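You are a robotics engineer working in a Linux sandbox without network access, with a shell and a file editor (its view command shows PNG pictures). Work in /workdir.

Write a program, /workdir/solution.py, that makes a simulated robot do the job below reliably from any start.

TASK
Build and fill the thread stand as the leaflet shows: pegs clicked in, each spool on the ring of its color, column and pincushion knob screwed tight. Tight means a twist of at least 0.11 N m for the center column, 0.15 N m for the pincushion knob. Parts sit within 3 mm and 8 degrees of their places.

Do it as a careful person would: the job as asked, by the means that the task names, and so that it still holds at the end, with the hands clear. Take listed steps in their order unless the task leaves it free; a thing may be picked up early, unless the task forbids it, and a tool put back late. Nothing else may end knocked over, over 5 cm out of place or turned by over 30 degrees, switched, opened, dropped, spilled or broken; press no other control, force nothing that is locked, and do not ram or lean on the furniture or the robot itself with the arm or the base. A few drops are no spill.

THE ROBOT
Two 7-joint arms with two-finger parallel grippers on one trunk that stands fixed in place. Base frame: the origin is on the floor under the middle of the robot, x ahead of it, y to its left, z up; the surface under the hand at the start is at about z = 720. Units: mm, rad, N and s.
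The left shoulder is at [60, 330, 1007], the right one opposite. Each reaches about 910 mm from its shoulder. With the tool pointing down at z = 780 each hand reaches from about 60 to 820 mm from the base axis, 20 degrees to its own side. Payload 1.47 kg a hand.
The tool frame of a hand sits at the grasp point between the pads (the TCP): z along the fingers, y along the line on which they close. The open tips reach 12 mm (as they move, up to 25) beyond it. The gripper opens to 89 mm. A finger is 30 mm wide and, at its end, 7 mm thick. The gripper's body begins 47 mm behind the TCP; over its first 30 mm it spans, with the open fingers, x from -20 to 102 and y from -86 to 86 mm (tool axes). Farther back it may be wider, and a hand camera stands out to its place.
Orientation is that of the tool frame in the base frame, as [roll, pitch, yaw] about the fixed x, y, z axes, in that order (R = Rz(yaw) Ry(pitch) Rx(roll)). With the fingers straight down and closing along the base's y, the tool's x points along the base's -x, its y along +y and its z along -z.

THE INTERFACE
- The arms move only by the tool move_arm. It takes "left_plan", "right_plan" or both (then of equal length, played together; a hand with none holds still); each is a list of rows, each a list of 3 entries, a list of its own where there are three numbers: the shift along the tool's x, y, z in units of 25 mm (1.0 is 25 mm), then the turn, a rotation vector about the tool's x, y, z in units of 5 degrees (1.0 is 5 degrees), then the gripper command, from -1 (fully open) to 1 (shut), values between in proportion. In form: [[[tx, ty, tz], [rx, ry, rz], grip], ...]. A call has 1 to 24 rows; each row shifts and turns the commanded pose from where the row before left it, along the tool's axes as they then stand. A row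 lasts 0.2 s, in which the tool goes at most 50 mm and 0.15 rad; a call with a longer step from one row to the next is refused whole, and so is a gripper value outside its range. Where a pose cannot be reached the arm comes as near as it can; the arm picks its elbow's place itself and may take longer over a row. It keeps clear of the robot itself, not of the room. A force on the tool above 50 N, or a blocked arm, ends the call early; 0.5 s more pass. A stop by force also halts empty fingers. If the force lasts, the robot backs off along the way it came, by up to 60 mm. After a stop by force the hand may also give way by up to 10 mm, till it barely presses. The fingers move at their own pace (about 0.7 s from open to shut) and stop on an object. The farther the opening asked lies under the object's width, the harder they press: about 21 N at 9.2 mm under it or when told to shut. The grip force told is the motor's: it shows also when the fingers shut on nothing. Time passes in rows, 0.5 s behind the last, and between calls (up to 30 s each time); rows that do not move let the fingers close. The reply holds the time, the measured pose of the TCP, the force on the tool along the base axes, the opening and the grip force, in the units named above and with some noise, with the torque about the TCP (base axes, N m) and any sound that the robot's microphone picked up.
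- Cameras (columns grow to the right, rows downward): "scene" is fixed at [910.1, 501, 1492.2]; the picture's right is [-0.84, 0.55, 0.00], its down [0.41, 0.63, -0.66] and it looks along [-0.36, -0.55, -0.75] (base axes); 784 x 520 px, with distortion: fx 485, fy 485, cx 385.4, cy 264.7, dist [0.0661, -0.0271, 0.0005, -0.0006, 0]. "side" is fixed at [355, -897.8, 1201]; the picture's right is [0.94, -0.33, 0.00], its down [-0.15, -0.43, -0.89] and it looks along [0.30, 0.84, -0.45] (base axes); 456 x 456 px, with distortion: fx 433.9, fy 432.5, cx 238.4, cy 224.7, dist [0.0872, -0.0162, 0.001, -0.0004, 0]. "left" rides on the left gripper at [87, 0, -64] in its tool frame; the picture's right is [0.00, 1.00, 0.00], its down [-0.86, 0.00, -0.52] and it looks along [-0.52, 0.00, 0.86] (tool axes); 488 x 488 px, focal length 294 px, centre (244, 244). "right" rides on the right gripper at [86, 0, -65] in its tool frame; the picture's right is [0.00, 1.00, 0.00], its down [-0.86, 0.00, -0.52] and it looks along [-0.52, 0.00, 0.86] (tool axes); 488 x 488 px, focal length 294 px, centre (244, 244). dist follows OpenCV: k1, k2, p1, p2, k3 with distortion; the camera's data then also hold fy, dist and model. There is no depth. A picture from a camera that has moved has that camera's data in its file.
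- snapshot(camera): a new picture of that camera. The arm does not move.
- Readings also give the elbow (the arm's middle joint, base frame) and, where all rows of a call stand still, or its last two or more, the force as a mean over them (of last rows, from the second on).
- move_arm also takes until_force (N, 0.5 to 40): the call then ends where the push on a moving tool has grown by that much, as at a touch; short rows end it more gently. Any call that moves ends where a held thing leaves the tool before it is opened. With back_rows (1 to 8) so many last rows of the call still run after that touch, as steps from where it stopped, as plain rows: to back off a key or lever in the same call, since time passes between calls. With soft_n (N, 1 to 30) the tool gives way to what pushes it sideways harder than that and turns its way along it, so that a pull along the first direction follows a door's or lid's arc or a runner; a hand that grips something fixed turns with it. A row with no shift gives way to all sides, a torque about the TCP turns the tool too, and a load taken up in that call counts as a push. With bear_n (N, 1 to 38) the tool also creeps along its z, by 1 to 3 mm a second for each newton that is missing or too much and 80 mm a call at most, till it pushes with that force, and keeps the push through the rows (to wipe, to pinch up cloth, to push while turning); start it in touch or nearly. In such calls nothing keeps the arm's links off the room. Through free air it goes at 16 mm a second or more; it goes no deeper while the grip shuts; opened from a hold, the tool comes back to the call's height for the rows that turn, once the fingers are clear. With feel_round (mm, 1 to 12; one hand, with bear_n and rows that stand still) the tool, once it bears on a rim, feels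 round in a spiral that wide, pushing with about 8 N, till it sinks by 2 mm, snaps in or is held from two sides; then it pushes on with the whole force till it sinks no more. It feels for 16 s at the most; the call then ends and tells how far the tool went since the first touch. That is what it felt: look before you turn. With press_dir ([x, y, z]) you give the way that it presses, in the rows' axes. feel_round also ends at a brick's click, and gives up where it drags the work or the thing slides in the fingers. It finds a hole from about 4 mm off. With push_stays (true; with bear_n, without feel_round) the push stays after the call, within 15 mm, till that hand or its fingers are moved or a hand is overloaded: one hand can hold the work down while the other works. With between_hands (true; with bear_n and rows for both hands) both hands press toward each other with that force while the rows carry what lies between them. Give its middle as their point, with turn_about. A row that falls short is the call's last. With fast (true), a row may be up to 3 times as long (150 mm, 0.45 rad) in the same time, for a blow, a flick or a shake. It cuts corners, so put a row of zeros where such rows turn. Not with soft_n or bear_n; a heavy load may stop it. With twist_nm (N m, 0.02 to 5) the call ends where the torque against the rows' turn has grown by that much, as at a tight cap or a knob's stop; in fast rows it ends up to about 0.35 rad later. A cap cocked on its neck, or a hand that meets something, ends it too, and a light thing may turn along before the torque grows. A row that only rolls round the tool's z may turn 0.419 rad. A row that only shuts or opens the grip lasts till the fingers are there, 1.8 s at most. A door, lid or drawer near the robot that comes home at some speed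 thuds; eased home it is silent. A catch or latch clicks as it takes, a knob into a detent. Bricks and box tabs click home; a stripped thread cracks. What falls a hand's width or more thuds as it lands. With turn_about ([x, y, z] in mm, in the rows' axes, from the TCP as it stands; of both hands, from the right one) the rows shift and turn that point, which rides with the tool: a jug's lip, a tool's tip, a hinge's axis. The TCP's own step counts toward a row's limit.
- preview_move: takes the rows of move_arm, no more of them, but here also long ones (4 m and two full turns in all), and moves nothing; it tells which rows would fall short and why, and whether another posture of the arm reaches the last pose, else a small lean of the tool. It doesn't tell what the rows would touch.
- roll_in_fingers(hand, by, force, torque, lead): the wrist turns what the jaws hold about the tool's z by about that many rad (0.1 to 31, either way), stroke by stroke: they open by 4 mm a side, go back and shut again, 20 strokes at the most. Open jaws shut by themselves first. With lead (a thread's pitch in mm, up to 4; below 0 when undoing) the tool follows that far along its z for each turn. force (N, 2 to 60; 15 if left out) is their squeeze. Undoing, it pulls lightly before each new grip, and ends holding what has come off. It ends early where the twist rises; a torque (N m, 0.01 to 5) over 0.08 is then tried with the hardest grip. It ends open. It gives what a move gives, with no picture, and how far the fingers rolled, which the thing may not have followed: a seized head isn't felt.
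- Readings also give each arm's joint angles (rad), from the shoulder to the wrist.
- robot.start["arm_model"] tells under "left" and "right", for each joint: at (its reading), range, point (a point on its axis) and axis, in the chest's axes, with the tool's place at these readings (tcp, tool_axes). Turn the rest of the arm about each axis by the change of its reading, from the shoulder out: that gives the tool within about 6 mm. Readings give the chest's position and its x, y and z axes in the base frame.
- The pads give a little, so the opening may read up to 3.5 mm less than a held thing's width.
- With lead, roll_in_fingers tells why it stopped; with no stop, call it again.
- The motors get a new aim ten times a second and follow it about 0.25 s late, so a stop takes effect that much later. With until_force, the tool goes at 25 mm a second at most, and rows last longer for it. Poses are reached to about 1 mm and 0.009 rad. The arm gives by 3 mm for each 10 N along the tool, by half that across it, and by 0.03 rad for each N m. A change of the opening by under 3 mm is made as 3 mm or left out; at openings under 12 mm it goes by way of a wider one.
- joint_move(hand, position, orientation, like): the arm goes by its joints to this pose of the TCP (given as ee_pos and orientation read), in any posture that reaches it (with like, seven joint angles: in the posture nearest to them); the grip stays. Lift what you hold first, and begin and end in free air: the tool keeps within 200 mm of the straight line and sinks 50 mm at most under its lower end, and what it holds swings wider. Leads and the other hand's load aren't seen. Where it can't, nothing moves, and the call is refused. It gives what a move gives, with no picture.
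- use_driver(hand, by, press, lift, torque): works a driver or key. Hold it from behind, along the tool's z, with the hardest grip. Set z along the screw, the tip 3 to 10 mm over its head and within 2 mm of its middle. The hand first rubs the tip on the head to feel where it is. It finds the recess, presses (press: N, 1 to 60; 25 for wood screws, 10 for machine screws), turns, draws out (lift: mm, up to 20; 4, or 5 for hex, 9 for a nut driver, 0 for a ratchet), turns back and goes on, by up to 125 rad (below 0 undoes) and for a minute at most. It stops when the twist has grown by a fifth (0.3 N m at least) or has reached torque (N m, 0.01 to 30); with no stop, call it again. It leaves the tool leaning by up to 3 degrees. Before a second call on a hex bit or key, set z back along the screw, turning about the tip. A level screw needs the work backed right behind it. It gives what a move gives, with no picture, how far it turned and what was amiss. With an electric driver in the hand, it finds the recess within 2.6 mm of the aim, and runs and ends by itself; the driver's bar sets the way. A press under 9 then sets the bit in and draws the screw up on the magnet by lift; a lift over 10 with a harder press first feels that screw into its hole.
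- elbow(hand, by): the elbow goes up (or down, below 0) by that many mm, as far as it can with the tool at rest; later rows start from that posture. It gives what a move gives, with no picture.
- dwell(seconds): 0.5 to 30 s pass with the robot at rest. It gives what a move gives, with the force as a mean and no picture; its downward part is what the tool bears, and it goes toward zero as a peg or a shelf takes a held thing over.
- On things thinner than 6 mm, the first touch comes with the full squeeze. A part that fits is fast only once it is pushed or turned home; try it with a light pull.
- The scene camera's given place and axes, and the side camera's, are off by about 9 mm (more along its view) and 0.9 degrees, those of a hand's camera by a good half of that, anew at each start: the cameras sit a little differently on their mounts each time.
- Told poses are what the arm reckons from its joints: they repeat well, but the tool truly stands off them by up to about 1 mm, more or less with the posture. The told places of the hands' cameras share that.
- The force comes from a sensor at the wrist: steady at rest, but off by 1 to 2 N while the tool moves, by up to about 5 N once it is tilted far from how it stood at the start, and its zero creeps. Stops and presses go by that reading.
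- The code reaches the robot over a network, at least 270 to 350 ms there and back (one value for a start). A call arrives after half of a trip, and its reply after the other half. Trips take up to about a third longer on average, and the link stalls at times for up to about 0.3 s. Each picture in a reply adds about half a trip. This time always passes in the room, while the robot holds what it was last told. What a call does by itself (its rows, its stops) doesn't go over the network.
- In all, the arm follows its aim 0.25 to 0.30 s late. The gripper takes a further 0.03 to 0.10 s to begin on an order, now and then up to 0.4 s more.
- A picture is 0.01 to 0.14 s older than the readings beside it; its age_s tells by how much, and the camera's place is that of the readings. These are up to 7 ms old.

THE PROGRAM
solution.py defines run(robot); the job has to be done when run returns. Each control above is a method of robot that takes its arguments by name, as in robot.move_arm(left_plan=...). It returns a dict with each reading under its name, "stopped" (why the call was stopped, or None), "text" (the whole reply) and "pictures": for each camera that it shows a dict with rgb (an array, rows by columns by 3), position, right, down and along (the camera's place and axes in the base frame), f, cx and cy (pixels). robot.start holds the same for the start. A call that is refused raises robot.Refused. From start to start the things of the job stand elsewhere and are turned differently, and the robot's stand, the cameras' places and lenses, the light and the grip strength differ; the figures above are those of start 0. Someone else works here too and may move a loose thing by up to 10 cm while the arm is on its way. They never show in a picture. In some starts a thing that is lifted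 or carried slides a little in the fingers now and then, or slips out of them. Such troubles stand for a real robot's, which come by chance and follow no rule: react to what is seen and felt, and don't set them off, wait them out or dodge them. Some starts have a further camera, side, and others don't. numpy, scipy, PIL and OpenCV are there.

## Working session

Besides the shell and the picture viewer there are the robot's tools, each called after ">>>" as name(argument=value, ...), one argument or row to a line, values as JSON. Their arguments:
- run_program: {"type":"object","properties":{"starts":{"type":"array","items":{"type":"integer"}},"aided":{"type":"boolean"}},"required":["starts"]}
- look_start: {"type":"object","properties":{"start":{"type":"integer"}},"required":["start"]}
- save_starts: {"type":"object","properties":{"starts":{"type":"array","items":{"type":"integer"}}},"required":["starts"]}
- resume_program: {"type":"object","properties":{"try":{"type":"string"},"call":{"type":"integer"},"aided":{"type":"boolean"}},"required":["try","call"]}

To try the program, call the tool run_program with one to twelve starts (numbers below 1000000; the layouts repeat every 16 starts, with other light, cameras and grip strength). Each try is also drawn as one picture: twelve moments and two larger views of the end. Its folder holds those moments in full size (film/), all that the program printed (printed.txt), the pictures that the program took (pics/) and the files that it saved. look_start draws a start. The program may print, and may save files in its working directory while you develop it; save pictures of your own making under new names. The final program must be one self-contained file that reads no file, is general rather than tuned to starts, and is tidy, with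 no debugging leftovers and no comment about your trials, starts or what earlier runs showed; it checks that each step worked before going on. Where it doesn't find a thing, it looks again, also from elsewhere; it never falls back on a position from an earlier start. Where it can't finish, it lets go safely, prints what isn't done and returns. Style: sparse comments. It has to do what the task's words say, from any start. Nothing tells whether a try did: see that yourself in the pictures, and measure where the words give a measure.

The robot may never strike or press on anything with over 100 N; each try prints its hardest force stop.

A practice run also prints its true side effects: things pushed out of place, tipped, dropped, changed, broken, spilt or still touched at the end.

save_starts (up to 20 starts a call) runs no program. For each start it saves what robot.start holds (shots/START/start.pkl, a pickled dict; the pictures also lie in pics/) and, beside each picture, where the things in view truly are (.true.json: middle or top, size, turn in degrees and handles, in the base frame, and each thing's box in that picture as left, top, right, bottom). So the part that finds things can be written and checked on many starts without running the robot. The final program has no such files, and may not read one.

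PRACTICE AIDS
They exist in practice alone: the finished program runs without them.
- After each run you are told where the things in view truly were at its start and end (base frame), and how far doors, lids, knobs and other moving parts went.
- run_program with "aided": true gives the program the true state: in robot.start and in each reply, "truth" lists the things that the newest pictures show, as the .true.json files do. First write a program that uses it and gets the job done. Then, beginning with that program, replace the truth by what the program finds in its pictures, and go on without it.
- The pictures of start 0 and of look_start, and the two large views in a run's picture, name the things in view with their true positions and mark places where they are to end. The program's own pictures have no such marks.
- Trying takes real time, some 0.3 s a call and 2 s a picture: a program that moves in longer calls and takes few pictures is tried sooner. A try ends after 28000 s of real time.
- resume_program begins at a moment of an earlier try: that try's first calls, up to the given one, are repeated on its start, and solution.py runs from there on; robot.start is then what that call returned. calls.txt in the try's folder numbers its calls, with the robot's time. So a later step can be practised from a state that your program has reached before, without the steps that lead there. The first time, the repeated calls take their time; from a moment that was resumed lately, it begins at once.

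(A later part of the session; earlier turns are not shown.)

```bash
cd /workdir; sed -n 1,380p src/g_job.py
```

```text
# ---------------------------------------------------------------- handling loose parts

EASY_POSTURE = [0.3, 0.0, -0.2, 2.0, 0.0, 1.1]
SMALL_PITCHES = [[0], [-5, 5], [-10, 10], [-15, 15], [-21, 21]]
WIDE_PITCHES = [[-28, 28, -36, 36], [-45, 45, 55, 62, 70, 78], [85]]
LYING_PITCHES = [[-90, 90], [-78, 78, -102, 102], [-65, 65, -115, 115], [-50, 50, -130, 130]]
PROBE_RADII = [1.3, 2.3, 1.8]
LEVEL_TILT, LEANING = 0.05, 0.7


class Handler:
    """Finds parts, picks them up and sets them down, with one arm at work at a time."""

    def __init__(self, robot):
        self.robot = robot
        self.arms = [Arm(robot, "right"), Arm(robot, "left")]
        self.world = self.plan = None

    # ---- moving about

    @staticmethod
    def home(arm):
        return arm.facing([500, 560 * arm.side, 920], 1.5)

    def park(self, arm):
        if np.linalg.norm(arm.pose.p - self.home(arm).p) > 30:
            self.travel(arm, self.home(arm))

    def make_way(self, arm):
        for other in self.arms:
            if other is not arm:
                self.park(other)

    def take_up_posture(self, arm, pose):
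        angles = Rotation.from_matrix(pose.R).as_euler("xyz")
        try:
            arm.read(self.robot.joint_move(hand=arm.name, position=pose.p.tolist(), orientation=angles.tolist(),
                                           like=EASY_POSTURE + [arm.winding(pose) - 3.0]))
        except self.robot.Refused:
            log("joint_move refused")  # dbg
            arm.go(pose)

    def untangle(self, arm):
        """Goes up and home, into a posture that leaves all joints room."""
        log("untangle", arm.joints)  # dbg
        arm.move(arm.drawn_in(arm.aim.shifted(UP * max(975 - arm.aim.p[2], 0))))
        self.take_up_posture(arm, self.home(arm))

    def travel(self, arm, goal, opening=None):
        for _ in range(2):
            held = arm.held and arm.held.model
            waypoints = route(arm, Room(self.world, arm.held), arm.aim, goal, max(arm.width, opening or 0), held, arm.hold)
            if arm.move(*waypoints, opening=opening, rest=1):
                return
            if arm.reply["stopped"]:
                break
            self.untangle(arm)
        raise arm.setback()

    # ---- looking

    @staticmethod
    def survey_poses(arm, turn):
        spots = [(470, 430), (660, 400), (660, 110), (470, 110)]
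        if turn % 2:
            return [arm.drawn_in(arm.facing([x + 30, (y - 60) * arm.side, 950], 1.7)) for x, y in spots]
        return [arm.facing([x, y * arm.side, 985], 0.35, -0.15 * (x > 600)) for x, y in spots]

    def get_bearings(self):
        """Calibrates both hands on the base and maps the table."""
        for arm in self.arms:
            self.take_up_posture(arm, self.survey_poses(arm, 0)[0])
        seen, base = [], None
        for arm in self.arms:
            for turn in range(3):
                shots = []
                for pose in self.survey_poses(arm, turn):
                    arm.go(pose, opening=FULL_OPEN, rest=1)
                    shots.append(arm.snapshot())
                arm.white = mat_shade([picture["rgb"] for picture, _ in shots])
                views = [View(*shot, arm.mount, arm.white) for shot in shots if arm.white is not None]
                for view in views: log_view(arm, view)  # dbg
                result = self.calibrate(arm, views)
                if result:
                    break
            else:
                raise Trouble("the base isn't to be seen")
            arm.mount, found = result
            shift = (base or found).p - found.p
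            arm.align(shift if np.linalg.norm(shift) < 6 else shift * UP)
            base = found.shifted(arm.lens_offset)
            log("mount", arm.mount.round(4), found.p.round(2), found.yaw, arm.lens_offset.round(2), arm.offset.round(2))  # dbg
            for view in views:
                view.told = view.told.shifted(arm.lens_offset)
                view.correct(arm.mount)
            seen += views
            arm.go(self.home(arm))
        world = self.world = World(base, seen)
        world.holders = [pose for pose, _ in world.search(RACKED_PEG, seen, world.things(), 6)]
        world.parts = [Part(PEG, pose) for pose in world.holders + [None] * (6 - len(world.holders))]
        world.parts += [Part(model) for model in [*SPOOLS.values(), KNOB, COLUMN, TIER] + [BOBBIN] * 4]
        self.find_missing(seen)

    @staticmethod
    def calibrate(arm, views):
        """Looks at the base from several sides, then feels its height with the fingertips."""
        z = TABLE_GUESS + MAT_THICKNESS
        sights = [spot_rings(view, z + BASE_HEIGHT) for view in views]
        base, rings = max(sights, key=lambda sight: len(sight[1]), default=(None, {}))
        if not rings:
            return None
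        views = list(views)
        for distance, winding, pitch in [(190, 0.35, -0.3), (230, 1.0, 0), (190, 1.7, 0), (200, 2.4, 0.1),
                                         (190, 3.1, 0.35)]:
            pose = arm.facing(base.p, winding, pitch)
            pose = pose.shifted(BASE_HEIGHT * UP - pose.R @ (LENS + distance * CAMERA.axis))
            arm.go(arm.drawn_in(pose.shifted(UP * max(base.p[2] + 115 - pose.p[2], 0))), rest=1)
            views.append(arm.look())
        result, high = calibrate(views, z, felt=False), arm.aim.p[2] + 70
        if result:
            base, tip = result[1], BASE_HEIGHT + tip_reach(0)
            over = arm.facing(base.p + (tip + 9) * UP, np.pi / 2)
            over = over.shifted(-36 * heading(arm.bearing(over)))
            arm.go(over.shifted(40 * UP), opening=0)
            z = arm.feel(over, over.p[2] - 16, 4.5) - tip + np.mean(arm.lens_gaps, 0)[2]
            log("felt", round(z, 2), base.p.round(2), result[0].round(4))  # dbg
            result = calibrate(views, z, felt=True) if abs(z - base.p[2]) < 5 else None
        arm.go(arm.drawn_in(arm.aim.shifted(UP * (high - arm.aim.p[2]))), opening=FULL_OPEN)
        return result

    def find_missing(self, views, near=None, radius=130):
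        for model in dict.fromkeys(part.model for part in self.world.parts if part.pose is None):
            missing = [part for part in self.world.parts if part.pose is None and part.model is model]
            found = self.world.search(model, views, self.world.things(), len(missing), near, radius)
            for part, (pose, _) in zip(missing, found):
                part.pose, part.inspected = pose, False
                leans = min(abs(pose.tilt - tilt) for tilt in rest_tilts(model)) > 0.1
                part.views = tuple(closest_views(views, part.centre, 2)) if leans and near is not None else ()
                log("found", part.name, pose(model.middle).round(1), round(np.degrees(pose.tilt)), round(_, 2))  # dbg

    def survey(self, turn):
        views = []
        for arm in self.arms:
            self.make_way(arm)
            for pose in self.survey_poses(arm, turn):
                self.travel(arm, pose, FULL_OPEN)
                views.append(arm.look())
        self.find_missing(views)

    def look_at(self, arm, point, like, earlier=(), opening=None, distance=125):
        """A view of the point with the tool turned much like the given pose, from a side not seen from yet."""
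        room, held = Room(self.world, arm.held).around(point, 450), arm.held and arm.held.model
        width = max(arm.width if opening is None else opening, 0)
        sights = [unit(view.camera.p - point) for view in earlier]
        others = [thing for thing in self.world.things(arm.held) if np.linalg.norm(thing[1].local(point)[:2]) > 5]
        options = []
        for turn, pitch, x, back in itertools.product((0, 0.6, -0.6, 1.3, -1.3, 2.2, -2.2), (0, 0.25, -0.25, 0.5, -0.5),
                                                      (75, 45, 15), (0, 35, 80)):
            R = rot(UP * turn) @ like.R @ rot([0, pitch, 0])
            pose = Pose(point - R @ [x, 0, LENS[2] + distance + back], R)
            sight = unit(pose(LENS) - point)
            cost = 0.5 * abs(turn) + 1.5 * abs(pitch) + back / 100 + 1.5 * between(sight, UP) * (not sights)
            cost += sum(5 * max(0.55 - between(sight, other), 0) for other in sights)
            if R[2, 2] < -0.6 and sight[2] > 0.6 and arm.reaches(pose) and (x > 40 or not held):
                options.append((cost, pose))
        for _, pose in sorted(options, key=lambda option: option[0]):
            if room.clearance(pose, width, held, arm.hold) > 9 and not any(
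                    model.hides(at.local(point[None]), at.local(pose(LENS)))[0] for model, at in others):
                self.travel(arm, pose, opening)
                return arm.look()
        raise Setback("there is no place to look from")

    def look_round(self, arm, point, views, distance):
        """Adds two views of a place from new sides."""
        like = arm.facing(point, np.clip(arm.winding(arm.pose), 0.8, 5))
        for _ in range(2):
            views.append(self.look_at(arm, point, like, views, FULL_OPEN, distance))
        return views

    def look_for(self, part, arm, spot):
        """Searches round the spot for a part that has gone astray."""
        part.pose, views = None, []
        point = np.r_[spot[:2], self.world.ground(spot) + 10]
        for distance, radius in ((200, 130), (250, 220)):
            if part.pose is None:
                self.find_missing(self.look_round(arm, point, views, distance), point, radius)

    def confirm(self, part, arm, views):
        """Measures the part in close views, or else searches for it."""
        if not self.measure(part, views):
            spot = self.world.forget(part)
            self.find_missing(views[-1:], spot)
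            if part.pose is None:
                self.look_for(part, arm, spot)
            raise Setback(f"the {part.name} wasn't where it had been seen")

    def measure(self, part, views):
        """Updates a loose part from close views, the newest last. False if it isn't near where it was."""
        model, others, holder = part.model, self.world.things(part), self.world.holder_of(part.pose)
        if model is PEG and holder:
            others = [thing for thing in others if thing[1] is not holder]
            pose, score = track(RACKED_PEG, part.pose, views, [5, 5, 0.3, 0.006, 0.006, 0.1], others, grid(5))
        else:
            pose, score = self.world.settle(model, part.pose, views, others)
            if model is KNOB or score < 0.45:
                pose, score = max([(pose, score)] + self.world.search(model, views, others, 1, part.centre, 5),
                                  key=lambda hit: hit[1])
        newest = match(model, pose, views[-1:], others=others)[0]
        log("measure", part.name, pose(model.middle).round(1), "moved", (pose(model.middle) - part.centre).round(1), "tilt", round(np.degrees(pose.tilt), 1), round(score, 2), round(newest, 2))  # dbg
        if not convincing(model, pose, min(score, newest), seen_before=True):
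            return False
        part.pose, part.inspected = pose, True
        return True

    # ---- picking up

    def ways(self, part, goal, depth):
        """Plans that take the part to the goal, and plans that put it where it is easier to take."""
        def standing_up(loose):
            return plans(self.arms, room, loose, stands, SMALL_PITCHES + WIDE_PITCHES, 10)

        model, room = part.model, Room(self.world, part)
        tilt = min(pose.tilt for pose in either_way_up(part))
        pitches = SMALL_PITCHES[:1 if model in (COLUMN, KNOB) else 4 if model.kind == "bobbin" else 5]
        direct = ((plan, True) for plan in plans(self.arms, room, part, [goal], pitches, 12, depth + 5))
        if tilt < (0.3 if model is TIER else LEVEL_TILT if part.inspected else 0.12):
            yield from direct
        spots = free_spots(self.world, part, self.arms, goal.p)
        stands = self.world.empty_holders() if model is PEG else [standing(spot, part.pose.yaw) for spot in spots]
        yield from ((plan, False) for plan in standing_up(part))
        if tilt < 0.5:
            yield from direct
            return
        if model is BOBBIN:
            # A bobbin on its rim is too short to be stood up in the fingers, but it falls flat when let go half way.
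            rests = [grounded(model, LEANING, turn).shifted(spot) for spot in spots[:2] for turn in range(0, 360, 40)]
        else:
            lying = rest_poses(model)[1:]
            rests = (pose.shifted(spot) for spot in spots for pose in lying[::len(lying) // 6])
            rests = list(itertools.islice((rest for rest in rests if any(standing_up(Part(model, rest)))), 6))
        yield from ((plan, False) for plan in plans(self.arms, room, part, rests, LYING_PITCHES, 7))

    def choose(self, parts, goal, depth):
        untangled = []
        for part in parts:
            for plan, final in self.ways(part, goal, depth):
                arm, course = plan.arm, (plan.pick.shifted(60 * UP), plan.pick, plan.place.shifted(30 * UP), plan.place)
                self.make_way(arm)
                log("plan", part.name, arm.name, "final" * final, "pitch", round(np.degrees(plan.grasp.pitch)), "w", plan.grasp.zone.width, "corner" * bool(plan.grasp.zone.corner), "depth", round(plan.grasp.depth, 1), "open", plan.opening, arm.coords(plan.pick).round(1), arm.coords(plan.place).round(1))  # dbg
                feasible = abs(arm.joints[2]) < 1.3 and arm.could(*course)
                if not feasible and arm not in untangled:
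                    untangled.append(arm)
                    self.untangle(arm)
                if feasible or arm.could(*course):
                    self.plan = plan
                    return part, final
        self.free_up(parts[0])
        raise Setback(f"the {parts[0].name} couldn't be gripped where it was")

    def free_up(self, part):
        """Looks closer at a part that no grasp suits; if that was done, draws it into the open with the fingertips."""
        if not part.inspected:
            arm = min(self.arms, key=lambda arm: np.linalg.norm(part.centre - arm.shoulder))
            self.make_way(arm)
            return self.confirm(part, arm, self.look_round(arm, part.centre, [], 140))
        arm, pose, way = next(drags(self.arms, self.world, part), [None] * 3)
        if arm is None:
            raise Trouble(f"there is no way to take the {part.name}")
        log("drag", part.name, arm.name, arm.coords(pose).round(1), way.round())  # dbg
        self.make_way(arm)
        self.travel(arm, pose.shifted(30 * UP), 0)
        arm.feel(pose.shifted(7 * UP), pose.p[2] - 6, 0)
        arm.push(4, pose.p)
        arm.move(arm.aim.shifted(way), shift=6)
        arm.go(arm.aim.shifted(35 * UP))
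        self.look_for(part, arm, part.centre + way)

    def pick(self, part, final):
        plan = self.plan
        arm, zone = plan.arm, plan.grasp.zone
        part.pose, presumed_level = plan.start, final and not part.inspected and part.model is not TIER
        point = part.pose(UP * zone.height)
        like = plan.pick if plan.pick.axis[2] < -0.8 else plan.pick.turned(0.5 * swing(plan.pick.axis, -UP), point)
        earlier, part.views = part.views, ()
        views = [*earlier, self.look_at(arm, point, like, earlier, max(plan.opening, 60))]
        self.follow(part, views)
        dip = ((plan.pick(UP * tip_reach(zone.width)) - part.pose(part.model.hull)) @ plan.pick.axis).max()
        self.travel(arm, plan.pick.shifted(-plan.pick.axis * min(dip + 12, 45)))
        self.follow(part, views + [arm.look()], presumed_level)
        arm.go(plan.pick.shifted(-plan.pick.axis * min(dip + 6, 40)), opening=plan.opening, rest=2)
        # The fingers would ride up over a lying peg unless they go right down to the ground.
        grazing = part.model is PEG and plan.grasp.depth < 4
        ending = [plan.pick.shifted(2 * UP), plan.pick.shifted(-3 * UP)] if grazing else [plan.pick]
        if not arm.move(*ending, until_force=3 if grazing else 6):
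            log("early touch", arm.pose.local(plan.pick.p).round(1))  # dbg
            if arm.pose.p[2] - plan.pick.p[2] > 2.3:
                self.give_up_pick(part)
            arm.go(arm.pose if grazing else arm.pose.shifted(-1.5 * arm.pose.axis))
        arm.grip(0)
        log("gripped", arm.width, arm.pose.local(part.pose(UP * zone.height)).round(1))  # dbg
        if not self.holding():
            self.give_up_pick(part)
        hold = arm.pose.inverse() @ part.pose
        gripped = hold(UP * zone.height)
        arm.hold = hold.turned(swing(hold.axis, unit(hold.axis * [1, 0, 1])), gripped).shifted([0, -gripped[1], 0])
        arm.held, part.misses = part, ()
        spindle = part.pose.local(Room(self.world, part).points)
        lift = 8 + spindle[(np.hypot(*spindle[:, :2].T) < 5) & (spindle[:, 2] < 70), 2].max(initial=16)
        arm.move(arm.aim.shifted(UP * lift), shift=12)
        if not self.holding():
            raise Setback(f"the {part.name} slipped out")

    def follow(self, part, views, level=False):
        """Fits the pick to where the views show the part."""
        plan, model = self.plan, part.model
        self.confirm(part, plan.arm, views)
        moved = np.linalg.norm(part.centre - plan.start(model.middle))
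        if between(part.pose.axis, plan.start.axis) > 0.07 or moved > 12 or level and part.pose.tilt > LEVEL_TILT:
            part.views = tuple(views[-3:]) if moved < 6 else ()
            raise Setback(f"the {part.name} lay otherwise than it had seemed")
        frame = plan.start if model is TIER else part.pose
        spin = (frame.inverse() @ plan.pick @ plan.grasp.tool(0).inverse()).yaw
        plan.start, plan.pick = part.pose, part.pose @ plan.grasp.tool(spin)
        lacking = 0.9 - Room(self.world, part).headroom(plan.pick, plan.grasp.zone.width)
        plan.pick = plan.pick.shifted(-plan.pick.axis * max(lacking, 0))

    def give_up_pick(self, part):
        part.misses += (self.plan.pick,)
        self.let_go(self.plan.opening, -40 * self.plan.pick.axis)
        if len(part.misses) % 2 == 0:
            self.look_for(part, self.plan.arm, self.world.forget(part))
        raise Setback(f"the fingers missed the {part.name}")

    def holding(self):
        return 0.7 * self.plan.grasp.zone.width < self.plan.arm.width < self.plan.grasp.zone.width + 3

    def check_hold(self, view=None):
        """Checks that the part is still held. The view shows whether it has slid, but for a peg, which it hides."""
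        arm = self.plan.arm
        if not self.holding():
            raise Setback(f"the {arm.held.name} slipped out")
        if view is None or arm.held.model is PEG:
            return
        model, views = arm.held.model, [view.from_tool()]
        still = refine(model, arm.hold, views, [0.4, 0.15, 0.4, 0.003, 0.006, 0.02])
        slides = (np.arange(2, 26)[:, None, None] * (-UP @ arm.pose.R * [1, 0, 1]) + grid(1)).reshape(-1, 3)
        slid, score = track(model, arm.hold, views, [1, 0.2, 2, 0.003, 0.06, 0.02], (), slides)
        log("in hand", (still.p - arm.hold.p).round(1), (still.axis - arm.hold.axis).round(3), match(model, still, views).round(2), "slid", (slid.p - arm.hold.p).round(1), (slid.axis - arm.hold.axis).round(2), round(score, 2))  # dbg
        far = np.linalg.norm(slid(model.middle) - still(model.middle)) > 2 or between(slid.axis, still.axis) > 0.07
        arm.hold = slid if far and score > max(match(model, still, views)[0] + 0.15, 0.5) else still

    # ---- setting down

    def placing(self, goal, place):
        """The tool pose near the given one that puts the held part at the goal."""
        arm = self.plan.arm
        held = place @ arm.hold
        place = place.turned(swing(held.axis, goal.axis), held.p)
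        if arm.held.model is TIER:
            place = place.turned(UP * wrap(goal.yaw - held.yaw, np.pi / 2), held.p)
        return place.shifted(goal.p - held.p)

    def let_go(self, opening, way):
        arm = self.plan.arm
        arm.grip(opening)
        arm.held = arm.hold = None
        arm.move(arm.aim.shifted(way), shift=20, rest=1)

    def set_down(self, goal, place):
        arm, zone = self.plan.arm, self.plan.grasp.zone
        part = arm.held
        depth = HOLDER.height if part.model is PEG and goal.tilt < 0.5 else 0
        self.travel(arm, self.placing(goal, place).shifted((depth + 22) * UP))
        self.check_hold(arm.look())
        place = self.placing(goal, place)
        over = place.shifted((depth + 6) * UP)
        if not depth:
            arm.go(over, rest=1)
            arm.sink(over, place.p[2] - 6)
        elif not any(arm.probe(over, place.p[2] - 6, place.p[2] + depth, 5, radius, 0) for radius in PROBE_RADII):
```

```bash
cd /workdir; sed -n 381,720p src/g_job.py; cat src/z_dbg.py dev/x_inj.py dev/build.py
```

```text
            raise Setback("the peg doesn't go into its holder")
        log("set down", (arm.pose.p - place.p).round(1))  # dbg
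        if abs(goal.tilt - LEANING) < 0.01:
            goal = standing([*goal(part.model.middle)[:2], self.world.ground(goal.p)])
        part.pose, part.inspected = goal.shifted((arm.pose.p - place.p) * [1, 1, 0]), False
        self.let_go(release_opening(zone) + 4, 40 * UP)

    def free_hand(self):
        """Puts back what a setback has left in the hand, or looks for it if it has fallen."""
        arm = self.plan and self.plan.arm
        if arm and arm.held:
            arm.move(rest=3)
            if self.holding():
                self.set_down(self.plan.start, self.plan.pick)
            else:
                part, back = arm.held, (arm.came_from - arm.pose.p) * [1, 1, 0]
                spot = arm.pose(arm.hold(part.model.middle)) + unit(back) * min(np.linalg.norm(back), 55)
                part.pose = None
                self.let_go(self.plan.opening, 20 * UP)
                self.look_for(part, arm, spot)


# ---------------------------------------------------------------- building the stand

THREADED = (COLUMN, KNOB)
TWISTS, ENOUGH_TWIST = {COLUMN: 0.25, KNOB: 0.21}, 0.18  # the column gets more, so that it stays put under the knob
LEVEL = [4, 4, 0.1, 1e-4, 1e-4, 0.1]
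KNOB_GRASP_HEIGHT = 136.0


@dataclass(eq=False)
class Seat:
    """Where a part belongs: a pose on the base or the tier, which it reaches by sliding down over some depth."""
    name: str
    model: Model
    offset: Pose
    depth: float
    carrier: object = None
    part: Part = None


def leaflet_steps():
    shoulder = BASE_HEIGHT + COLUMN_SHOULDER
    rod = COLUMN.height - COLUMN_SHOULDER
    tier = Seat("bobbin tier", TIER, standing(UP * shoulder, np.radians(15)), rod)
    return [
        Seat("center column", COLUMN, standing(UP * BASE_HEIGHT), STUD_TOP - BASE_HEIGHT),
        *[Seat(f"peg at {color}", PEG, standing(at - UP * PEG_DEPTH), PEG_DEPTH) for color, at in RINGS.items()],
        *[Seat(f"{color} spool", SPOOLS[color], standing(at), PEG.height - PEG_DEPTH) for color, at in RINGS.items()],
        tier,
        *[Seat(f"bobbin {i + 1}", BOBBIN, standing(at), PIN_TOP - DISC, tier) for i, at in enumerate(PINS)],
        Seat("pincushion knob", KNOB, standing(UP * HUB_TOP), rod - HUB_TOP, tier),
    ]


class Builder(Handler):
    """Brings each part to its seat and makes it fast there."""

    def seat_pose(self, seat):
        return (seat.carrier.part.pose if seat.carrier else self.world.base) @ seat.offset

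    def locate(self, model, pose, views, reach):
        """The pose of the base or the tier, which may have been pushed or turned; None if the views don't show it."""
        arm = self.plan.arm
        others = [thing for thing in self.world.things(arm.held) if thing[1] is not pose]
        others += [(arm.held.model, arm.pose @ arm.hold)] if arm.held else []
        found, score = track(model, pose, views, LEVEL, others, grid(3))
        for radius, enough in ((6, 0.55), (reach, 0.35)):
            if score < enough:
                wider = track(model, pose, views, LEVEL, others, grid(radius, 1 + radius / 60), np.arange(-0.5, 0.5, 0.04))
                log("wider", radius, round(score, 2), round(wider[1], 2))  # dbg
                found, score = max((found, score), wider, key=lambda hit: hit[1])
        log("carrier", model.kind, found.p.round(1), round(np.degrees(found.yaw), 1), round(score, 2))  # dbg
        return standing([*found.p[:2], pose.p[2]], found.yaw) if score > 0.3 else None

    def measure_base(self, views):
        pose = self.locate(BASE, self.world.base, views, 105)
        if pose:
            self.world.move_base(pose)
        return bool(pose)

    def measure_tier(self, tier, views):
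        pose = self.locate(TIER, tier.pose, views, 12)
        if pose:
            tier.pose = pose
            for part in self.world.parts:
                if part.seat and part.seat.carrier:
                    part.pose = self.seat_pose(part.seat)
        return bool(pose)

    def measure_carrier(self, seat, views):
        if not seat.carrier:
            return self.measure_base(views)
        tier = seat.carrier.part
        return self.measure_tier(tier, views) or self.measure_base(views) and self.measure_tier(tier, views)

    def aim_at(self, seat, winding):
        plan = self.plan
        plan.goal = self.seat_pose(seat)
        room = Room(self.world, plan.arm.held).around(plan.goal.p)
        plan.place = best_place(plan.arm, room, seat.model, plan.goal, plan.grasp, winding, seat.depth + 5)[1]
        if plan.place is None:
            raise Setback("the stand has moved out of this grasp's reach")

    def line_up(self, seat):
        """Brings the held part just over the mouth of its seat."""
        plan, mouth = self.plan, UP * seat.depth
        arm, views = plan.arm, []
        if seat.model in THREADED:
            self.aim_at(seat, 3 + 1.7 * arm.side)
        for _ in range(3):
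            views.append(self.look_at(arm, self.seat_pose(seat)(mouth), plan.place, views))
            if self.measure_carrier(seat, views[-1:]):
                break
        else:
            raise Setback("the stand isn't where it was")
        views = views[-1:]
        if np.linalg.norm(self.seat_pose(seat).p - plan.goal.p) > 8:
            self.aim_at(seat, arm.winding(plan.place))
        self.check_hold(views[0])
        self.travel(arm, self.placing(self.seat_pose(seat), plan.place).shifted(mouth + 11 * UP))
        self.check_hold()
        if not self.measure_carrier(seat, views + [arm.look()]):
            raise Setback("the stand has moved")
        plan.goal = self.seat_pose(seat)
        plan.place = self.placing(plan.goal, plan.place)
        if seat.model in THREADED and (between(plan.place.axis, -UP) > 0.04 or abs(arm.hold.p[0]) > 3.5):
            raise Setback(f"the {seat.name} sits askew in the fingers")

    def slide_on(self, seat, radius):
        """Lowers the held part into its seat, feeling for the way in; False if there was none."""
        arm, place, model = self.plan.arm, self.plan.place, seat.model
        over, floor, mouth = place.shifted((seat.depth + 5) * UP), place.p[2] - 3, place.p[2] + seat.depth
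        if model is KNOB:
            # The knob drops only a little way onto the rod, so the rod's tip is felt first, beside the hole.
            tip = arm.feel(over.shifted(6 * over.R[:, 1] + 3 * UP), floor, 3)
            log("tip", round(tip - mouth, 1))  # dbg
            mouth, over = max(tip, mouth - 1), over.shifted(UP * max(tip - mouth, 0))
            arm.go(arm.aim.shifted(5 * UP))
        drop = {KNOB: 1.8, PEG: 2.5}.get(model, 3.5)
        entered = arm.probe(over, floor, mouth, drop, radius, 0 if model is BOBBIN else 4.5)
        if entered and model not in (*THREADED, PEG):
            for force in (0, 4.5, 4.5):
                if arm.pose.p[2] > place.p[2] + 2.5:
                    arm.sink(arm.pose, floor)
                    arm.push(force, arm.pose.p)
                    arm.ease()
            entered = arm.pose.p[2] < place.p[2] + seat.depth / 2
        log("at", (arm.pose.p - place.p).round(1), round(arm.load, 1))  # dbg
        if not entered:
            if abs(mouth - arm.pose.p[2]) < 20:
                arm.hold = arm.hold.shifted((place.p[2] + seat.depth - arm.pose.p[2]) * UP @ arm.pose.R)
            arm.go(arm.aim.shifted(UP * (max(mouth - arm.pose.p[2], 0) + 12)))
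        return entered

    def screw(self, part, seat):
        """Turns the part on in strokes, pressing the base onto the mat so that it doesn't turn along."""
        plan, snug = self.plan, False
        arm, axis = plan.arm, (plan.arm.pose(plan.arm.hold.p) + plan.goal.p) / 2
        arm.held, part.pose = None, plan.goal
        for _ in range(20):
            arm.push(7 if snug else 4.5, arm.pose.p)
            if snug and self.tighten(TWISTS[seat.model]):
                return
            snug = not snug and not arm.screw_stroke(axis, 0.06)
            axis = self.regrip(part, seat)
        raise Trouble(f"the {seat.name} doesn't come tight")

    def regrip(self, part, seat):
        """Lets go, winds the wrist back and takes the part anew on the stand's axis, which shifts with each stroke."""
        plan, arm = self.plan, self.plan.arm
        drift = np.clip((arm.pose.p - plan.goal.p) * [1, 1, 0] / 2, -1.5, 1.5)
        arm.move(arm.aim.shifted(SAG * max(arm.load, 0) * UP - drift), rest=1)
        arm.grip(plan.grasp.zone.width + 20)
        arm.wind_back()
        views, start = [arm.look()], arm.aim
        while not self.measure_base(views[-1:]):
            if len(views) > 2:
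                raise Trouble("the stand isn't where it was")
            views.append(self.look_at(arm, self.world.base.p + 100 * UP, start, views, None, 160))
        if seat.carrier:
            self.measure_tier(seat.carrier.part, views[-1:])
        part.pose = self.seat_pose(seat)
        axis = np.r_[(part.pose.p + self.world.base.p)[:2] / 2, plan.place.p[2] + 2]
        grasp = tool_pose([*axis, arm.coords(start)[3], 0, 0])
        if np.linalg.norm((axis - arm.pose.p)[:2]) > 8:
            self.travel(arm, grasp.shifted(45 * UP))
        arm.go(grasp, rest=1)
        arm.tare()
        arm.grip(0)
        if not self.holding():
            self.let_go(plan.opening, 45 * UP)
            self.look_for(part, arm, axis)
            raise Setback(f"the {seat.name} has come off")
        return axis

    def tighten(self, twist):
        arm = self.plan.arm
        for _ in range(7):
            if arm.twist > twist - 0.015:
                break
            arm.roll(np.clip((twist - arm.twist) / 0.7, 0.04, 0.2), 0.07)
        log("twist", round(arm.twist, 2), round(arm.load, 1))  # dbg
        return arm.twist > ENOUGH_TWIST

    def square_tier(self, seat):
        """Turns the tier, which is loose on its rod, back to its place by the bobbin in the fingers."""
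        arm, tier = self.plan.arm, seat.carrier.part
        turn = UP * wrap(self.seat_pose(seat.carrier).yaw - tier.pose.yaw)
        if abs(turn[2]) > 0.03:
            log("square", np.degrees(turn[2]).round(1))  # dbg
            arm.go(arm.aim.turned(turn, tier.pose.p), shift=2, rest=1)
            tier.pose = tier.pose.turned(turn, tier.pose.p)

    def draw_near(self):
        """Slides the base a little toward the shoulder if the knob's seat would be out of easy reach."""
        arm = self.plan.arm
        excess = arm.stretch(arm.facing(self.world.base.p + KNOB_GRASP_HEIGHT * UP, 1.5)) - MAX_STRETCH + 4
        if excess > 0:
            shift = -excess * heading(arm.bearing(arm.pose))
            arm.move(arm.aim.shifted(shift), shift=3, rest=1)
            self.world.move_base(self.world.base.shifted(shift))

    def press_in(self, top):
        """Presses on a peg's top with the shut fingers; True if it clicks or is down already."""
        arm, clicks = self.plan.arm, self.plan.arm.clicks
        over = arm.aim.shifted(top + 16 * UP - arm.aim(UP * tip_reach(0)))
        arm.go(over, opening=0, rest=3)
        excess = arm.feel(over, over.p[2] - 20, 26) - over.p[2] + 16
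        log("pressed", round(excess, 1), arm.clicks - clicks)  # dbg
        arm.go(over.shifted(12 * UP), opening=30, rest=2)
        return arm.clicks > clicks or -2.5 < excess < 1

    def seated(self, part, seat):
        """Looks whether the part sits in its seat, from a second and third side if in doubt."""
        arm, model = self.plan.arm, seat.model
        views = [arm.look()]
        for more in (True, True, False):
            self.measure_carrier(seat, views)
            goal = self.seat_pose(seat)
            part.pose, score = track(model, goal, views, [0.5, 0.5, 2, 0.005, 0.005, 0.1], self.world.things(part),
                                     np.arange(-1, seat.depth + 3)[:, None] * UP)
            turn = wrap(part.pose.yaw - goal.yaw) * (model is TIER)
            log("placed", seat.name, (part.pose.p - goal.p).round(1), round(np.degrees(turn), 1), round(score, 2))  # dbg
            x, y, z = part.pose.p - goal.p
            if score > 0.3 and np.hypot(x, y) < 2.5 and z < (2.5 if model in THREADED else 4.5) and abs(turn) < 0.09:
                return True
            if more:
                with suppress(Setback):
                    views.append(self.look_at(arm, goal(UP * max(model.height, seat.depth)), arm.aim, views, 60))
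        return False

    def fit(self, part, seat):
        plan, model = self.plan, seat.model
        arm, clicks = plan.arm, plan.arm.clicks
        for radius in PROBE_RADII:
            self.line_up(seat)
            if self.slide_on(seat, radius):
                break
        else:
            raise Setback(f"the {part.name} doesn't go on")
        if model in THREADED:
            self.screw(part, seat)
        elif model is PEG and arm.clicks == clicks:
            arm.push(11, plan.place.p)
            log("pushed", (arm.pose.p - plan.place.p).round(1), round(arm.load, 1), arm.clicks - clicks)  # dbg
        arm.ease()
        if model is COLUMN:
            self.draw_near()
        elif model is BOBBIN:
            self.square_tier(seat)
        part.pose = self.seat_pose(seat)
        top = part.pose(UP * model.height)
        self.let_go(release_opening(plan.grasp.zone), UP * (top - arm.pose(UP * tip_reach(arm.width)) + 25))
        if not (arm.clicks > clicks or self.press_in(top) if model is PEG else self.seated(part, seat)):
            if model in THREADED:
                raise Trouble(f"the {seat.name} is tight, but not down")
            self.look_for(part, arm, top)
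            raise Setback(f"the {part.name} isn't in its place")
        part.pose, part.seat, seat.part = self.seat_pose(seat), seat, part

    def candidates(self, seat):
        """The loose parts that suit the seat, the handiest first."""
        loose = [part for part in self.world.parts if part.model is seat.model and not part.seat]
        for turn in range(1, 4):
            if any(part.pose for part in loose):
                side = (self.seat_pose(seat).p - self.world.base.p)[1]
                offsets = {part: (part.centre - self.world.base.p)[1] for part in loose if part.pose}
                in_the_way = [part for part in offsets if self.world.ground(part.centre, 10) > self.world.mat_z + 1]
                return in_the_way[:1] or sorted(
                    offsets, key=lambda part: (len(part.misses), offsets[part] * side < 0, abs(offsets[part])))
            self.survey(turn)
        raise Trouble(f"no {loose[0].name} is to be found")

    def fill(self, seat):
        for _ in range(12):
            try:
                self.free_hand()
                part, final = self.choose(self.candidates(seat), self.seat_pose(seat), seat.depth)
                self.pick(part, final)
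                if final:
                    self.fit(part, seat)
                    return
                self.set_down(self.plan.goal, self.plan.place)
            except Setback as setback:
                print(f"{seat.name}: {setback}")
                log("SETBACK", setback)  # dbg
        raise Trouble("it failed too often")

    def clear_hands(self):
        for arm in self.arms:
            try:
                self.free_hand()
                arm.grip(max(arm.width + 6, 13))
                self.park(arm) if self.world else arm.go(self.home(arm))
            except Setback as setback:
                print(setback)


def run(robot):
    builder, seats = Builder(robot), leaflet_steps()
    try:
        builder.get_bearings()
        for seat in seats:
            log("=====", seat.name)  # dbg
            if dev_skip(seat): continue  # dbg
            builder.fill(seat)
    except (Trouble, Setback, robot.Refused) as trouble:
        print(f"Stopped: {trouble}.")
        log_error()  # dbg
    except Exception: log_error()  # dbg
    builder.clear_hands()
    undone = [seat.name for seat in seats if not seat.part]
    print("Not done: " + ", ".join(undone) if undone else "The thread stand is built and filled.")
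import time as _time, pickle as _pickle, traceback as _tb
_T0=_time.time(); _S={'n':0,'clock':0,'calls':0}
np.set_printoptions(suppress=True,linewidth=250)
def log(*a):
    with open('log.txt','a') as f: print('[%4d %5.0f]'%(_time.time()-_T0,_S['clock']),*a,file=f)
def log_error():
    log(_tb.format_exc()); print(_tb.format_exc()[-120:])
def log_reply(arm,r):
    _S['clock']=r['clock']; h=arm.name
    extra=[l for l in r['text'].split('\n') if not l.startswith(('clock','left_','right_','chest','left joints','right joints'))]
    log('    .',h[0],arm.pose.p.round(1),arm.coords(arm.pose)[3:].round(2),'F',np.array(r[h+'_ft_force']),'T',r[h+'_wrist_torque'][2],'w',arm.width,r[h+'_grip_force'],'q',np.round(r[h+'_joint angles'],1)[[2,6]],*(['|',' | '.join(extra).replace('the force on the tool changed by as much as was asked','TOUCH').replace("; the commanded pose now lies on the row's line, as far along as the tool got",'')] if extra else []))
def log_view(arm,v):
    _S['n']+=1
    d=dict(jpg=cv2.imencode('.png',v.rgb)[1],f=v.f,cx=v.centre[0],cy=v.centre[1],position=v.told.p,right=v.told.R[:,0],down=v.told.R[:,1],along=v.told.R[:,2],tool=(v.tool.p,v.tool.R),width=v.width,mount=arm.mount,white=arm.white,hand=arm.name,truth=_S.get('truth'))
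    if _S.get('job') and _S['job'].world:
        w=_S['job'].world; d['world']=dict(base=(w.base.p,w.base.R),parts=[(p.name,p.pose and (p.pose.p,p.pose.R),p.seat and p.seat.name,p is arm.held) for p in w.parts],hold=arm.hold and (arm.hold.p,arm.hold.R),holders=[(p.p,p.R) for p in w.holders],mat=(w.mat.p,w.mat.R,w.mat_size),leaflet=w.leaflet and (w.leaflet.p,w.leaflet.R,420))
    _pickle.dump(d,open('v%03d.pkl'%_S['n'],'wb')); log('  view',_S['n'],arm.name)
_init=Handler.__init__
def _init2(self,robot): _S['job']=self; _init(self,robot)
Handler.__init__=_init2
def dev_skip(seat): return ONLY is not None and not any(k in seat.name for k in ONLY)

import os as _os
START=int(_os.getcwd().rsplit('start',1)[1]) if 'start' in _os.getcwd() else -1

FAULTS={}
_travel=Handler.travel
def _travel2(self,arm,goal,opening=None):
    todo=FAULTS.get(START,[])
    f=arm.held and next((f for f in todo if f[0]==arm.held.name),None)
    if f:
        todo.remove(f)
        if f[1]=='slide': log('FAULT slide',f[2]); arm.hold=arm.hold.shifted(f[2]*UP@arm.pose.R)
        if f[1]=='drop':
            way=route(arm,Room(self.world,arm.held),arm.aim,goal,arm.width,arm.held.model,arm.hold); poses=arm.steps(arm.aim,way,15)
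            stop=poses[int(f[2]*(len(poses)-1))]; n=int(f[2]*(len(poses)-1))
            arm.move(*poses[1:n+1][::3],stop); log('FAULT drop at',arm.pose.p.round()); arm.move(opening=arm.width+12,rest=3); arm.grip(0)
            raise Setback('injected drop')
    return _travel(self,arm,goal,opening)
Handler.travel=_travel2
import random as _random, resource as _resource
P_FAULT=0.45
class Faulty:
    def __init__(s,robot): s.robot=robot; s.left=None; s.rng=_random.Random(START)
    def __getattr__(s,k): return getattr(s.robot,k)
    def snapshot(s,**kw):
        r=s.robot.snapshot(**kw); _S['truth']=r.get('truth'); return r
    def move_arm(s,**kw):
        job=_S['job']; arm=job.plan and job.plan.arm; key=arm and arm.name+'_plan'
        if not(arm and arm.held and s.left is not None and key in kw and len(kw)==1 and job.holding()): return s.robot.move_arm(**kw)
        rows=kw[key]
        for i,r in enumerate(rows):
            s.left-=25*np.linalg.norm(r[0])
            if s.left<0 and i<20:
                s.left=None; g=1-2*(arm.width+16)/89
                tail=[[r[0],r[1],g] for r in rows[i:i+2]]
                tail+=[[[0,0,0],[0,0,0],g]]*(3-len(tail))
                s.robot.move_arm(**{key:rows[:i]+tail})
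                reply=dict(s.robot.move_arm(**{key:[[[0,0,0],[0,0,0],1.0]]})); reply['stopped']='injected'
                log('FAULT drop',arm.held.name,reply[arm.name+'_ee_pos'])
                return reply
        return s.robot.move_arm(**kw)
def _init3(self,robot): _S['job']=self; _init(self,Faulty(robot))
Handler.__init__=_init3
_fill=Builder.fill; _done=set()
def _fill2(self,seat):
    F=self.robot; F.left=F.rng.uniform(25,260) if F.rng.random()<P_FAULT else None
    log('rss',_resource.getrusage(_resource.RUSAGE_SELF).ru_maxrss//1024,'fault at',F.left and round(F.left))
    if seat.carrier and not seat.carrier.part or seat.model.color and 'peg at '+seat.model.color not in _done or seat.model is TIER and 'center column' not in _done: return
    try: _fill(self,seat); _done.add(seat.name)
    except (Trouble,F.Refused) as t: log('TROUBLE',t); print('TROUBLE',seat.name,t)
    except Exception: log_error()
Builder.fill=_fill2
import sys, glob, re
final='final' in sys.argv
parts=[open(f).read() for f in sorted(glob.glob('/workdir/src/[a-y]_*.py'))]
s=''.join(p.rstrip('\n')+'\n\n\n' for p in parts).rstrip('\n')+'\n'
if final: s=''.join(l for l in s.splitlines(True) if not l.rstrip().endswith('# dbg'))
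else:
    only=[a for a in sys.argv[1:] if not a.endswith('.py')]
    s+='\nONLY=%r\n'%(only or None)+open('/workdir/src/z_dbg.py').read()
    for a in sys.argv[1:]:
        if a.endswith('.py'): s+='\n'+open(a).read()
compile(s,'solution.py','exec'); open('/workdir/solution.py','w').write(s); print(len(s.splitlines()),'lines')
```

```bash
cd /workdir; cat dev/t18.py; echo ------; cat dev/t17.py; echo -----; cat dev/wl.py; echo ----; cat dev/t19.py dev/t20.py | head -80; nproc; free -g
```

```text
from wl import *
import re
for s in sys.argv[1:]:
    run='012:'+s; j=job(run,19); w=j.world; V=[]
    for n in range(1,19):
        d=raw(run,n); hand=d['hand']; late=next(raw(run,k) for k in range(19,90) if raw(run,k)['hand']==hand); d['rgb']=cv2.imdecode(d['jpg'],1)
        if (n-1)%9<4: V.append(View(d,d['width'],late['mount'],late['white']))
    old=[(p.name,p.centre,p.pose.tilt) for p in w.parts if p.pose]; t=time.time()
    w.parts=[]; hs=w.holders; w.holders=[]; w.holders=[p for p,_ in w.search(RACKED_PEG,V,w.things(),6)]
    w.parts=[Part(PEG,p) for p in w.holders]+[Part(m) for m in [*SPOOLS.values(),KNOB,COLUMN,TIER]+[BOBBIN]*4]
    j.find_missing(V); t=time.time()-t
    print(s,len(old),'%.0fs'%t,' '.join('%.0f'%min(np.linalg.norm(c-p.centre) for n,c,_ in old if n==p.name) if p.pose else 'MISSING '+p.name for p in w.parts))
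    for near in ([480,w.base.p[1]+100,726],[500,w.base.p[1]-150,726]):
        t=time.time(); conv=convincing; convincing=lambda *a:True
        print('   false pegs',[(p(PEG.middle).round().tolist(),round(np.degrees(p.tilt)),round(float(sc),2)) for p,sc in w.search(PEG,V,w.things(),2,np.array(near))],round(time.time()-t)); convincing=conv
------
from wl import *
j=job('012:40',105); w=j.world; V=[view('012:40',n) for n in (104,105)]
t=time.time(); hits=w.search(BOBBIN,V,w.things(),4,np.array([611,214,736.])); print(time.time()-t)
for pose,sc in hits: print(pose(BOBBIN.middle).round(1),pose.axis.round(2),round(sc,2))
part=[p for p in w.parts if p.pose is None][0]; part.pose=hits[0][0]; seat=[s for s in j.seats if s.name=='bobbin 2'][0]
for az in range(0,180,30):
    part.pose=grounded(BOBBIN,np.pi/2,az).shifted([635,289,w.mat_z]); t=time.time()
    plan,final=next(j.ways(part,j.seat_pose(seat),seat.depth)); print(az,final,brief(plan),round(np.degrees(plan.goal.tilt)),plan.goal.p.round(),round(time.time()-t))
for at in ([645-70,85+5,742],[645+35,85+62,742],[645-25,85-20,813.8],[645-92,85-20,726]):
    part.pose=standing(at); part.pose.p[2]=w.ground(part.pose.p); part.inspected=True; t=time.time()
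    plan,final=next(j.ways(part,j.seat_pose(seat),seat.depth),(None,None)); print(at,final,plan and brief(plan),round(time.time()-t))
    t=time.time(); d=next(drags(j.arms,w,part),None); print('   drag',d and (d[0].name,d[0].coords(d[1]).round(1),d[2].round()),round(time.time()-t))
print([(p.name,(p.pose.p-w.base.p).round()) for p in w.parts if p.seat and p.model.kind in('spool','bobbin')])
-----
# a Builder rebuilt from the world state stored with a view
import sys; sys.path.insert(0,'/workdir/dev')
import pickle, glob, os, time
import numpy as np
for f in sorted(glob.glob('/workdir/src/[a-g]_*.py')): exec(compile(open(f).read(),f,'exec'))
np.set_printoptions(suppress=True,linewidth=200)
log=log_reply=lambda *a:None
Arm.could=lambda *a:True; Handler.make_way=lambda *a:None
MODELS={'peg':PEG,'column':COLUMN,'tier':TIER,'bobbin':BOBBIN,'knob':KNOB,**{c+' spool':m for c,m in SPOOLS.items()}}
class R: start=pickle.load(open('/workdir/shots/0/start.pkl','rb'))
def raw(run,n): return pickle.load(open('/workdir/runs/%s/v%03d.pkl'%(run.replace(':','_start'),int(n)),'rb'))
def view(run,n):
    d=raw(run,n); d['rgb']=cv2.imdecode(d['jpg'],1); return View(d,d['width'],d['mount'],d['white'])
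def job(run,n):
    d=raw(run,n)['world']; w=World.__new__(World); w.base=Pose(*d['base']); w.mat_z=w.base.p[2]; w.table_z=w.mat_z-6
    w.mat=Pose(*d['mat'][:2]); w.mat_size=d['mat'][2]; w.leaflet=d["leaflet"] and Pose(*d["leaflet"][:2]); w.leaflet_points=w.cover_leaflet()
    w.holders=[Pose(*h) for h in d['holders']]; w.phantoms=[]; j=Builder(R); j.world=w; j.seats=leaflet_steps(); w.parts=[]
    for name,p,seat,held in d['parts']:
        part=Part(MODELS[name],p and Pose(*p)); w.parts.append(part)
        if seat: part.seat=[s for s in j.seats if s.name==seat][0]; part.seat.part=part
    return j
def brief(plan):
    return '%s p%d w%d d%.1f o%d t%d/%d'%(plan.arm.name[0],round(np.degrees(plan.grasp.pitch)),plan.grasp.zone.width,plan.grasp.depth,plan.opening,np.degrees(between(plan.pick.axis,-UP)),np.degrees(between(plan.place.axis,-UP)))
def survey_views(run):
    V=[]
    for n in range(1,19):
        if (n-1)%9>=4: continue
        d=raw(run,n); hand=d['hand']; late=next((raw(run,k) for k in range(19,64) if os.path.exists('/workdir/runs/%s/v%03d.pkl'%(run.replace(':','_start'),k)) and raw(run,k)['hand']==hand),d); d['rgb']=cv2.imdecode(d['jpg'],1)
        V.append(View(d,d['width'],late['mount'],late['white']))
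    return V
----
from wl import *
import wl; wl.log=lambda *a:print(*a,end=' ')
for r in sorted(glob.glob('/workdir/runs/01[12]_*'))+sorted(glob.glob('/workdir/runs/009_*')):
    run=os.path.basename(r).replace('_start',':'); w=job(run,19).world; V=survey_views(run); t=time.time(); l=w.find_leaflet(V)
    print(run,(l.p-w.base.p).round(),round(np.degrees(l.yaw)),'old',w.leaflet and ((w.leaflet.p-w.base.p).round(),round(np.degrees(w.leaflet.yaw),1)),round(time.time()-t,1))
from wl import *
import wl; wl.log=print
for run,ns,near in (('012:47',(45,46),[592,114,726]),('012:47',(47,48),[592,114,726]),('012:47',(122,123),[540,0,726]),('012:40',(104,105),[560,200,726])):
    w=job(run,46 if ns[0]<50 else ns[0]).world; V=[view(run,n) for n in ns]; t=time.time(); print(run,ns)
    print('   =>',[(p(PEG.middle).round().tolist(),round(np.degrees(p.tilt)),round(float(sc),2)) for p,sc in w.search(PEG,V,w.things(),1,np.array(near))],round(time.time()-t))
for s in (35,40):
    run='012:%d'%s; w=job(run,19).world; V=survey_views(run)
    print('   =>',[(p(PEG.middle).round().tolist(),round(np.degrees(p.tilt)),round(float(sc),2)) for p,sc in w.search(PEG,V,w.things(),1,np.array([480,w.base.p[1]+50,726]))])
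2
               total        used        free      shared  buff/cache   available
Mem:               3           0           3           0           0           3
Swap:              0           0           0
```

```bash
cd /workdir/dev; ls ../runs | grep 012; (time timeout 550 python3 t18.py 32 35 40 2>&1 | tail -20) & (timeout 550 python3 t17.py 2>&1 | tail -30); wait
```

```text
012_start35
012_start36
012_start40
012_start43
012_start45
012_start47
012_start48
012_start50
Traceback (most recent call last):
  File "/workdir/dev/t18.py", line 4, in <module>
    run='012:'+s; j=job(run,19); w=j.world; V=[]
                    ~~~^^^^^^^^
  File "/workdir/dev/wl.py", line 15, in job
    d=raw(run,n)['world']; w=World.__new__(World); w.base=Pose(*d['base']); w.mat_z=w.base.p[2]; w.table_z=w.mat_z-6
      ~~~^^^^^^^
  File "/workdir/dev/wl.py", line 11, in raw
    def raw(run,n): return pickle.load(open('/workdir/runs/%s/v%03d.pkl'%(run.replace(':','_start'),int(n)),'rb'))
                                       ~~~~^^^^^^^^^^^^^^^^^^^^^^^^^^^^^^^^^^^^^^^^^^^^^^^^^^^^^^^^^^^^^^^^^^^^^^
FileNotFoundError: [Errno 2] No such file or directory: '/workdir/runs/012_start32/v019.pkl'
0.6466572284698486
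[634.6 288.9 735.7] [0. 1. 0.] 0.78
0 False l p90 w20 d4.2 o34 t0/49 40 [700. 247. 732.] 1
30 False l p90 w20 d4.2 o34 t0/49 40 [499. 165. 732.] 1
60 False l p90 w20 d4.2 o34 t0/49 40 [499. 165. 732.] 2
90 False l p90 w20 d4.2 o34 t0/49 40 [702. 249. 732.] 1
120 False l p90 w20 d4.2 o34 t0/49 40 [700. 247. 732.] 2
150 False l p90 w20 d4.2 o34 t0/49 40 [700. 247. 732.] 1
[575, 90, 742] None None 4
   drag ('right', array([570. ,  90. , 777.9,  -0.4,   0. ,  -0. ]), array([-45.,   0.,   0.])) 0
[680, 147, 742] None None 3
   drag ('left', array([680. , 147. , 777.9,   4.4,   0. ,  -0. ]), array([ 8., 44.,  0.])) 0
[620, 65, 813.8] True l p0 w20 d4.2 o34 t0/0 1
   drag ('right', array([618.6,  77.3, 852.4,  -1.4,   0.2,   0. ]), array([-42.,  15.,   0.])) 0
[553, 65, 726] None None 3
   drag ('right', array([545.5,  64.8, 764.6,   0. ,  -0. ,   0.2]), array([-42., -15.,   0.])) 1
[('yellow spool', array([54., 30., 16.])), ('orange spool', array([ 1., 62., 16.])), ('red spool', array([-53.,  32.,  16.])), ('purple spool', array([-54., -30.,  16.])), ('blue spool', array([ -1., -62.,  16.])), ('green spool', array([ 53., -32.,  16.])), ('bobbin', array([25., 22., 88.]))]
real	0m0.652s
user	0m0.589s
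sys	0m0.045s
```

```bash
cd /workdir/dev; (time timeout 550 python3 t18.py 35 36 40 43 2>&1 | tail -20) & (timeout 550 python3 t18.py 45 47 48 50 2>&1 | tail -30); wait
```

```text
35 19 51s 0 0 1 0 1 0 1 1 1 1 0 0 0 0 2 1 2 0 0
   false pegs [([394.0, 51.0, 752.0], 0, 0.51)] 28
   false pegs [([395.0, -325.0, 752.0], 0, 0.54), ([395.0, -184.0, 752.0], 0, 0.52)] 21
36 19 44s 0 0 0 1 1 0 3 1 0 1 0 0 0 1 4 3 3 0 0
   false pegs [] 25
   false pegs [([393.0, -309.0, 751.0], 0, 0.64), ([392.0, -288.0, 751.0], 0, 0.57)] 20
40 19 67s 1 1 1 0 0 0 1 1 0 4 0 0 0 1 1 1 0 0 1
   false pegs [] 24
   false pegs [] 22
43 19 58s 0 2 1 1 1 1 2 1 0 1 0 0 0 1 2 2 2 0 0
   false pegs [] 26
   false pegs [([397.0, -183.0, 752.0], 0, 0.57), ([397.0, -240.0, 752.0], 0, 0.57)] 21
45 19 85s 0 1 0 0 1 1 2 2 36 0 0 0 0 0 1 2 0 0 2
   false pegs [([434.0, 31.0, 722.0], 90, 0.53)] 24
   false pegs [([397.0, -190.0, 752.0], 0, 0.52)] 21
47 19 55s 2 2 2 1 1 0 2 0 1 1 0 1 0 1 2 1 1 0 0
   false pegs [([396.0, 306.0, 752.0], 0, 0.51), ([432.0, 123.0, 722.0], 90, 0.5)] 24
   false pegs [] 25
48 19 50s 0 0 1 1 0 2 2 2 0 3 0 1 0 2 2 2 2 0 0
   false pegs [] 24
   false pegs [([397.0, -316.0, 752.0], 0, 0.59)] 23
50 19 48s 0 0 0 0 0 1 1 0 0 1 0 0 0 0 1 1 1 0 0
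   false pegs [([394.0, -45.0, 752.0], 0, 0.55)] 25
   false pegs [([394.0, -128.0, 752.0], 0, 0.61), ([396.0, -321.0, 752.0], 0, 0.58)] 26
real	6m50.885s
user	6m48.064s
sys	0m0.329s
```

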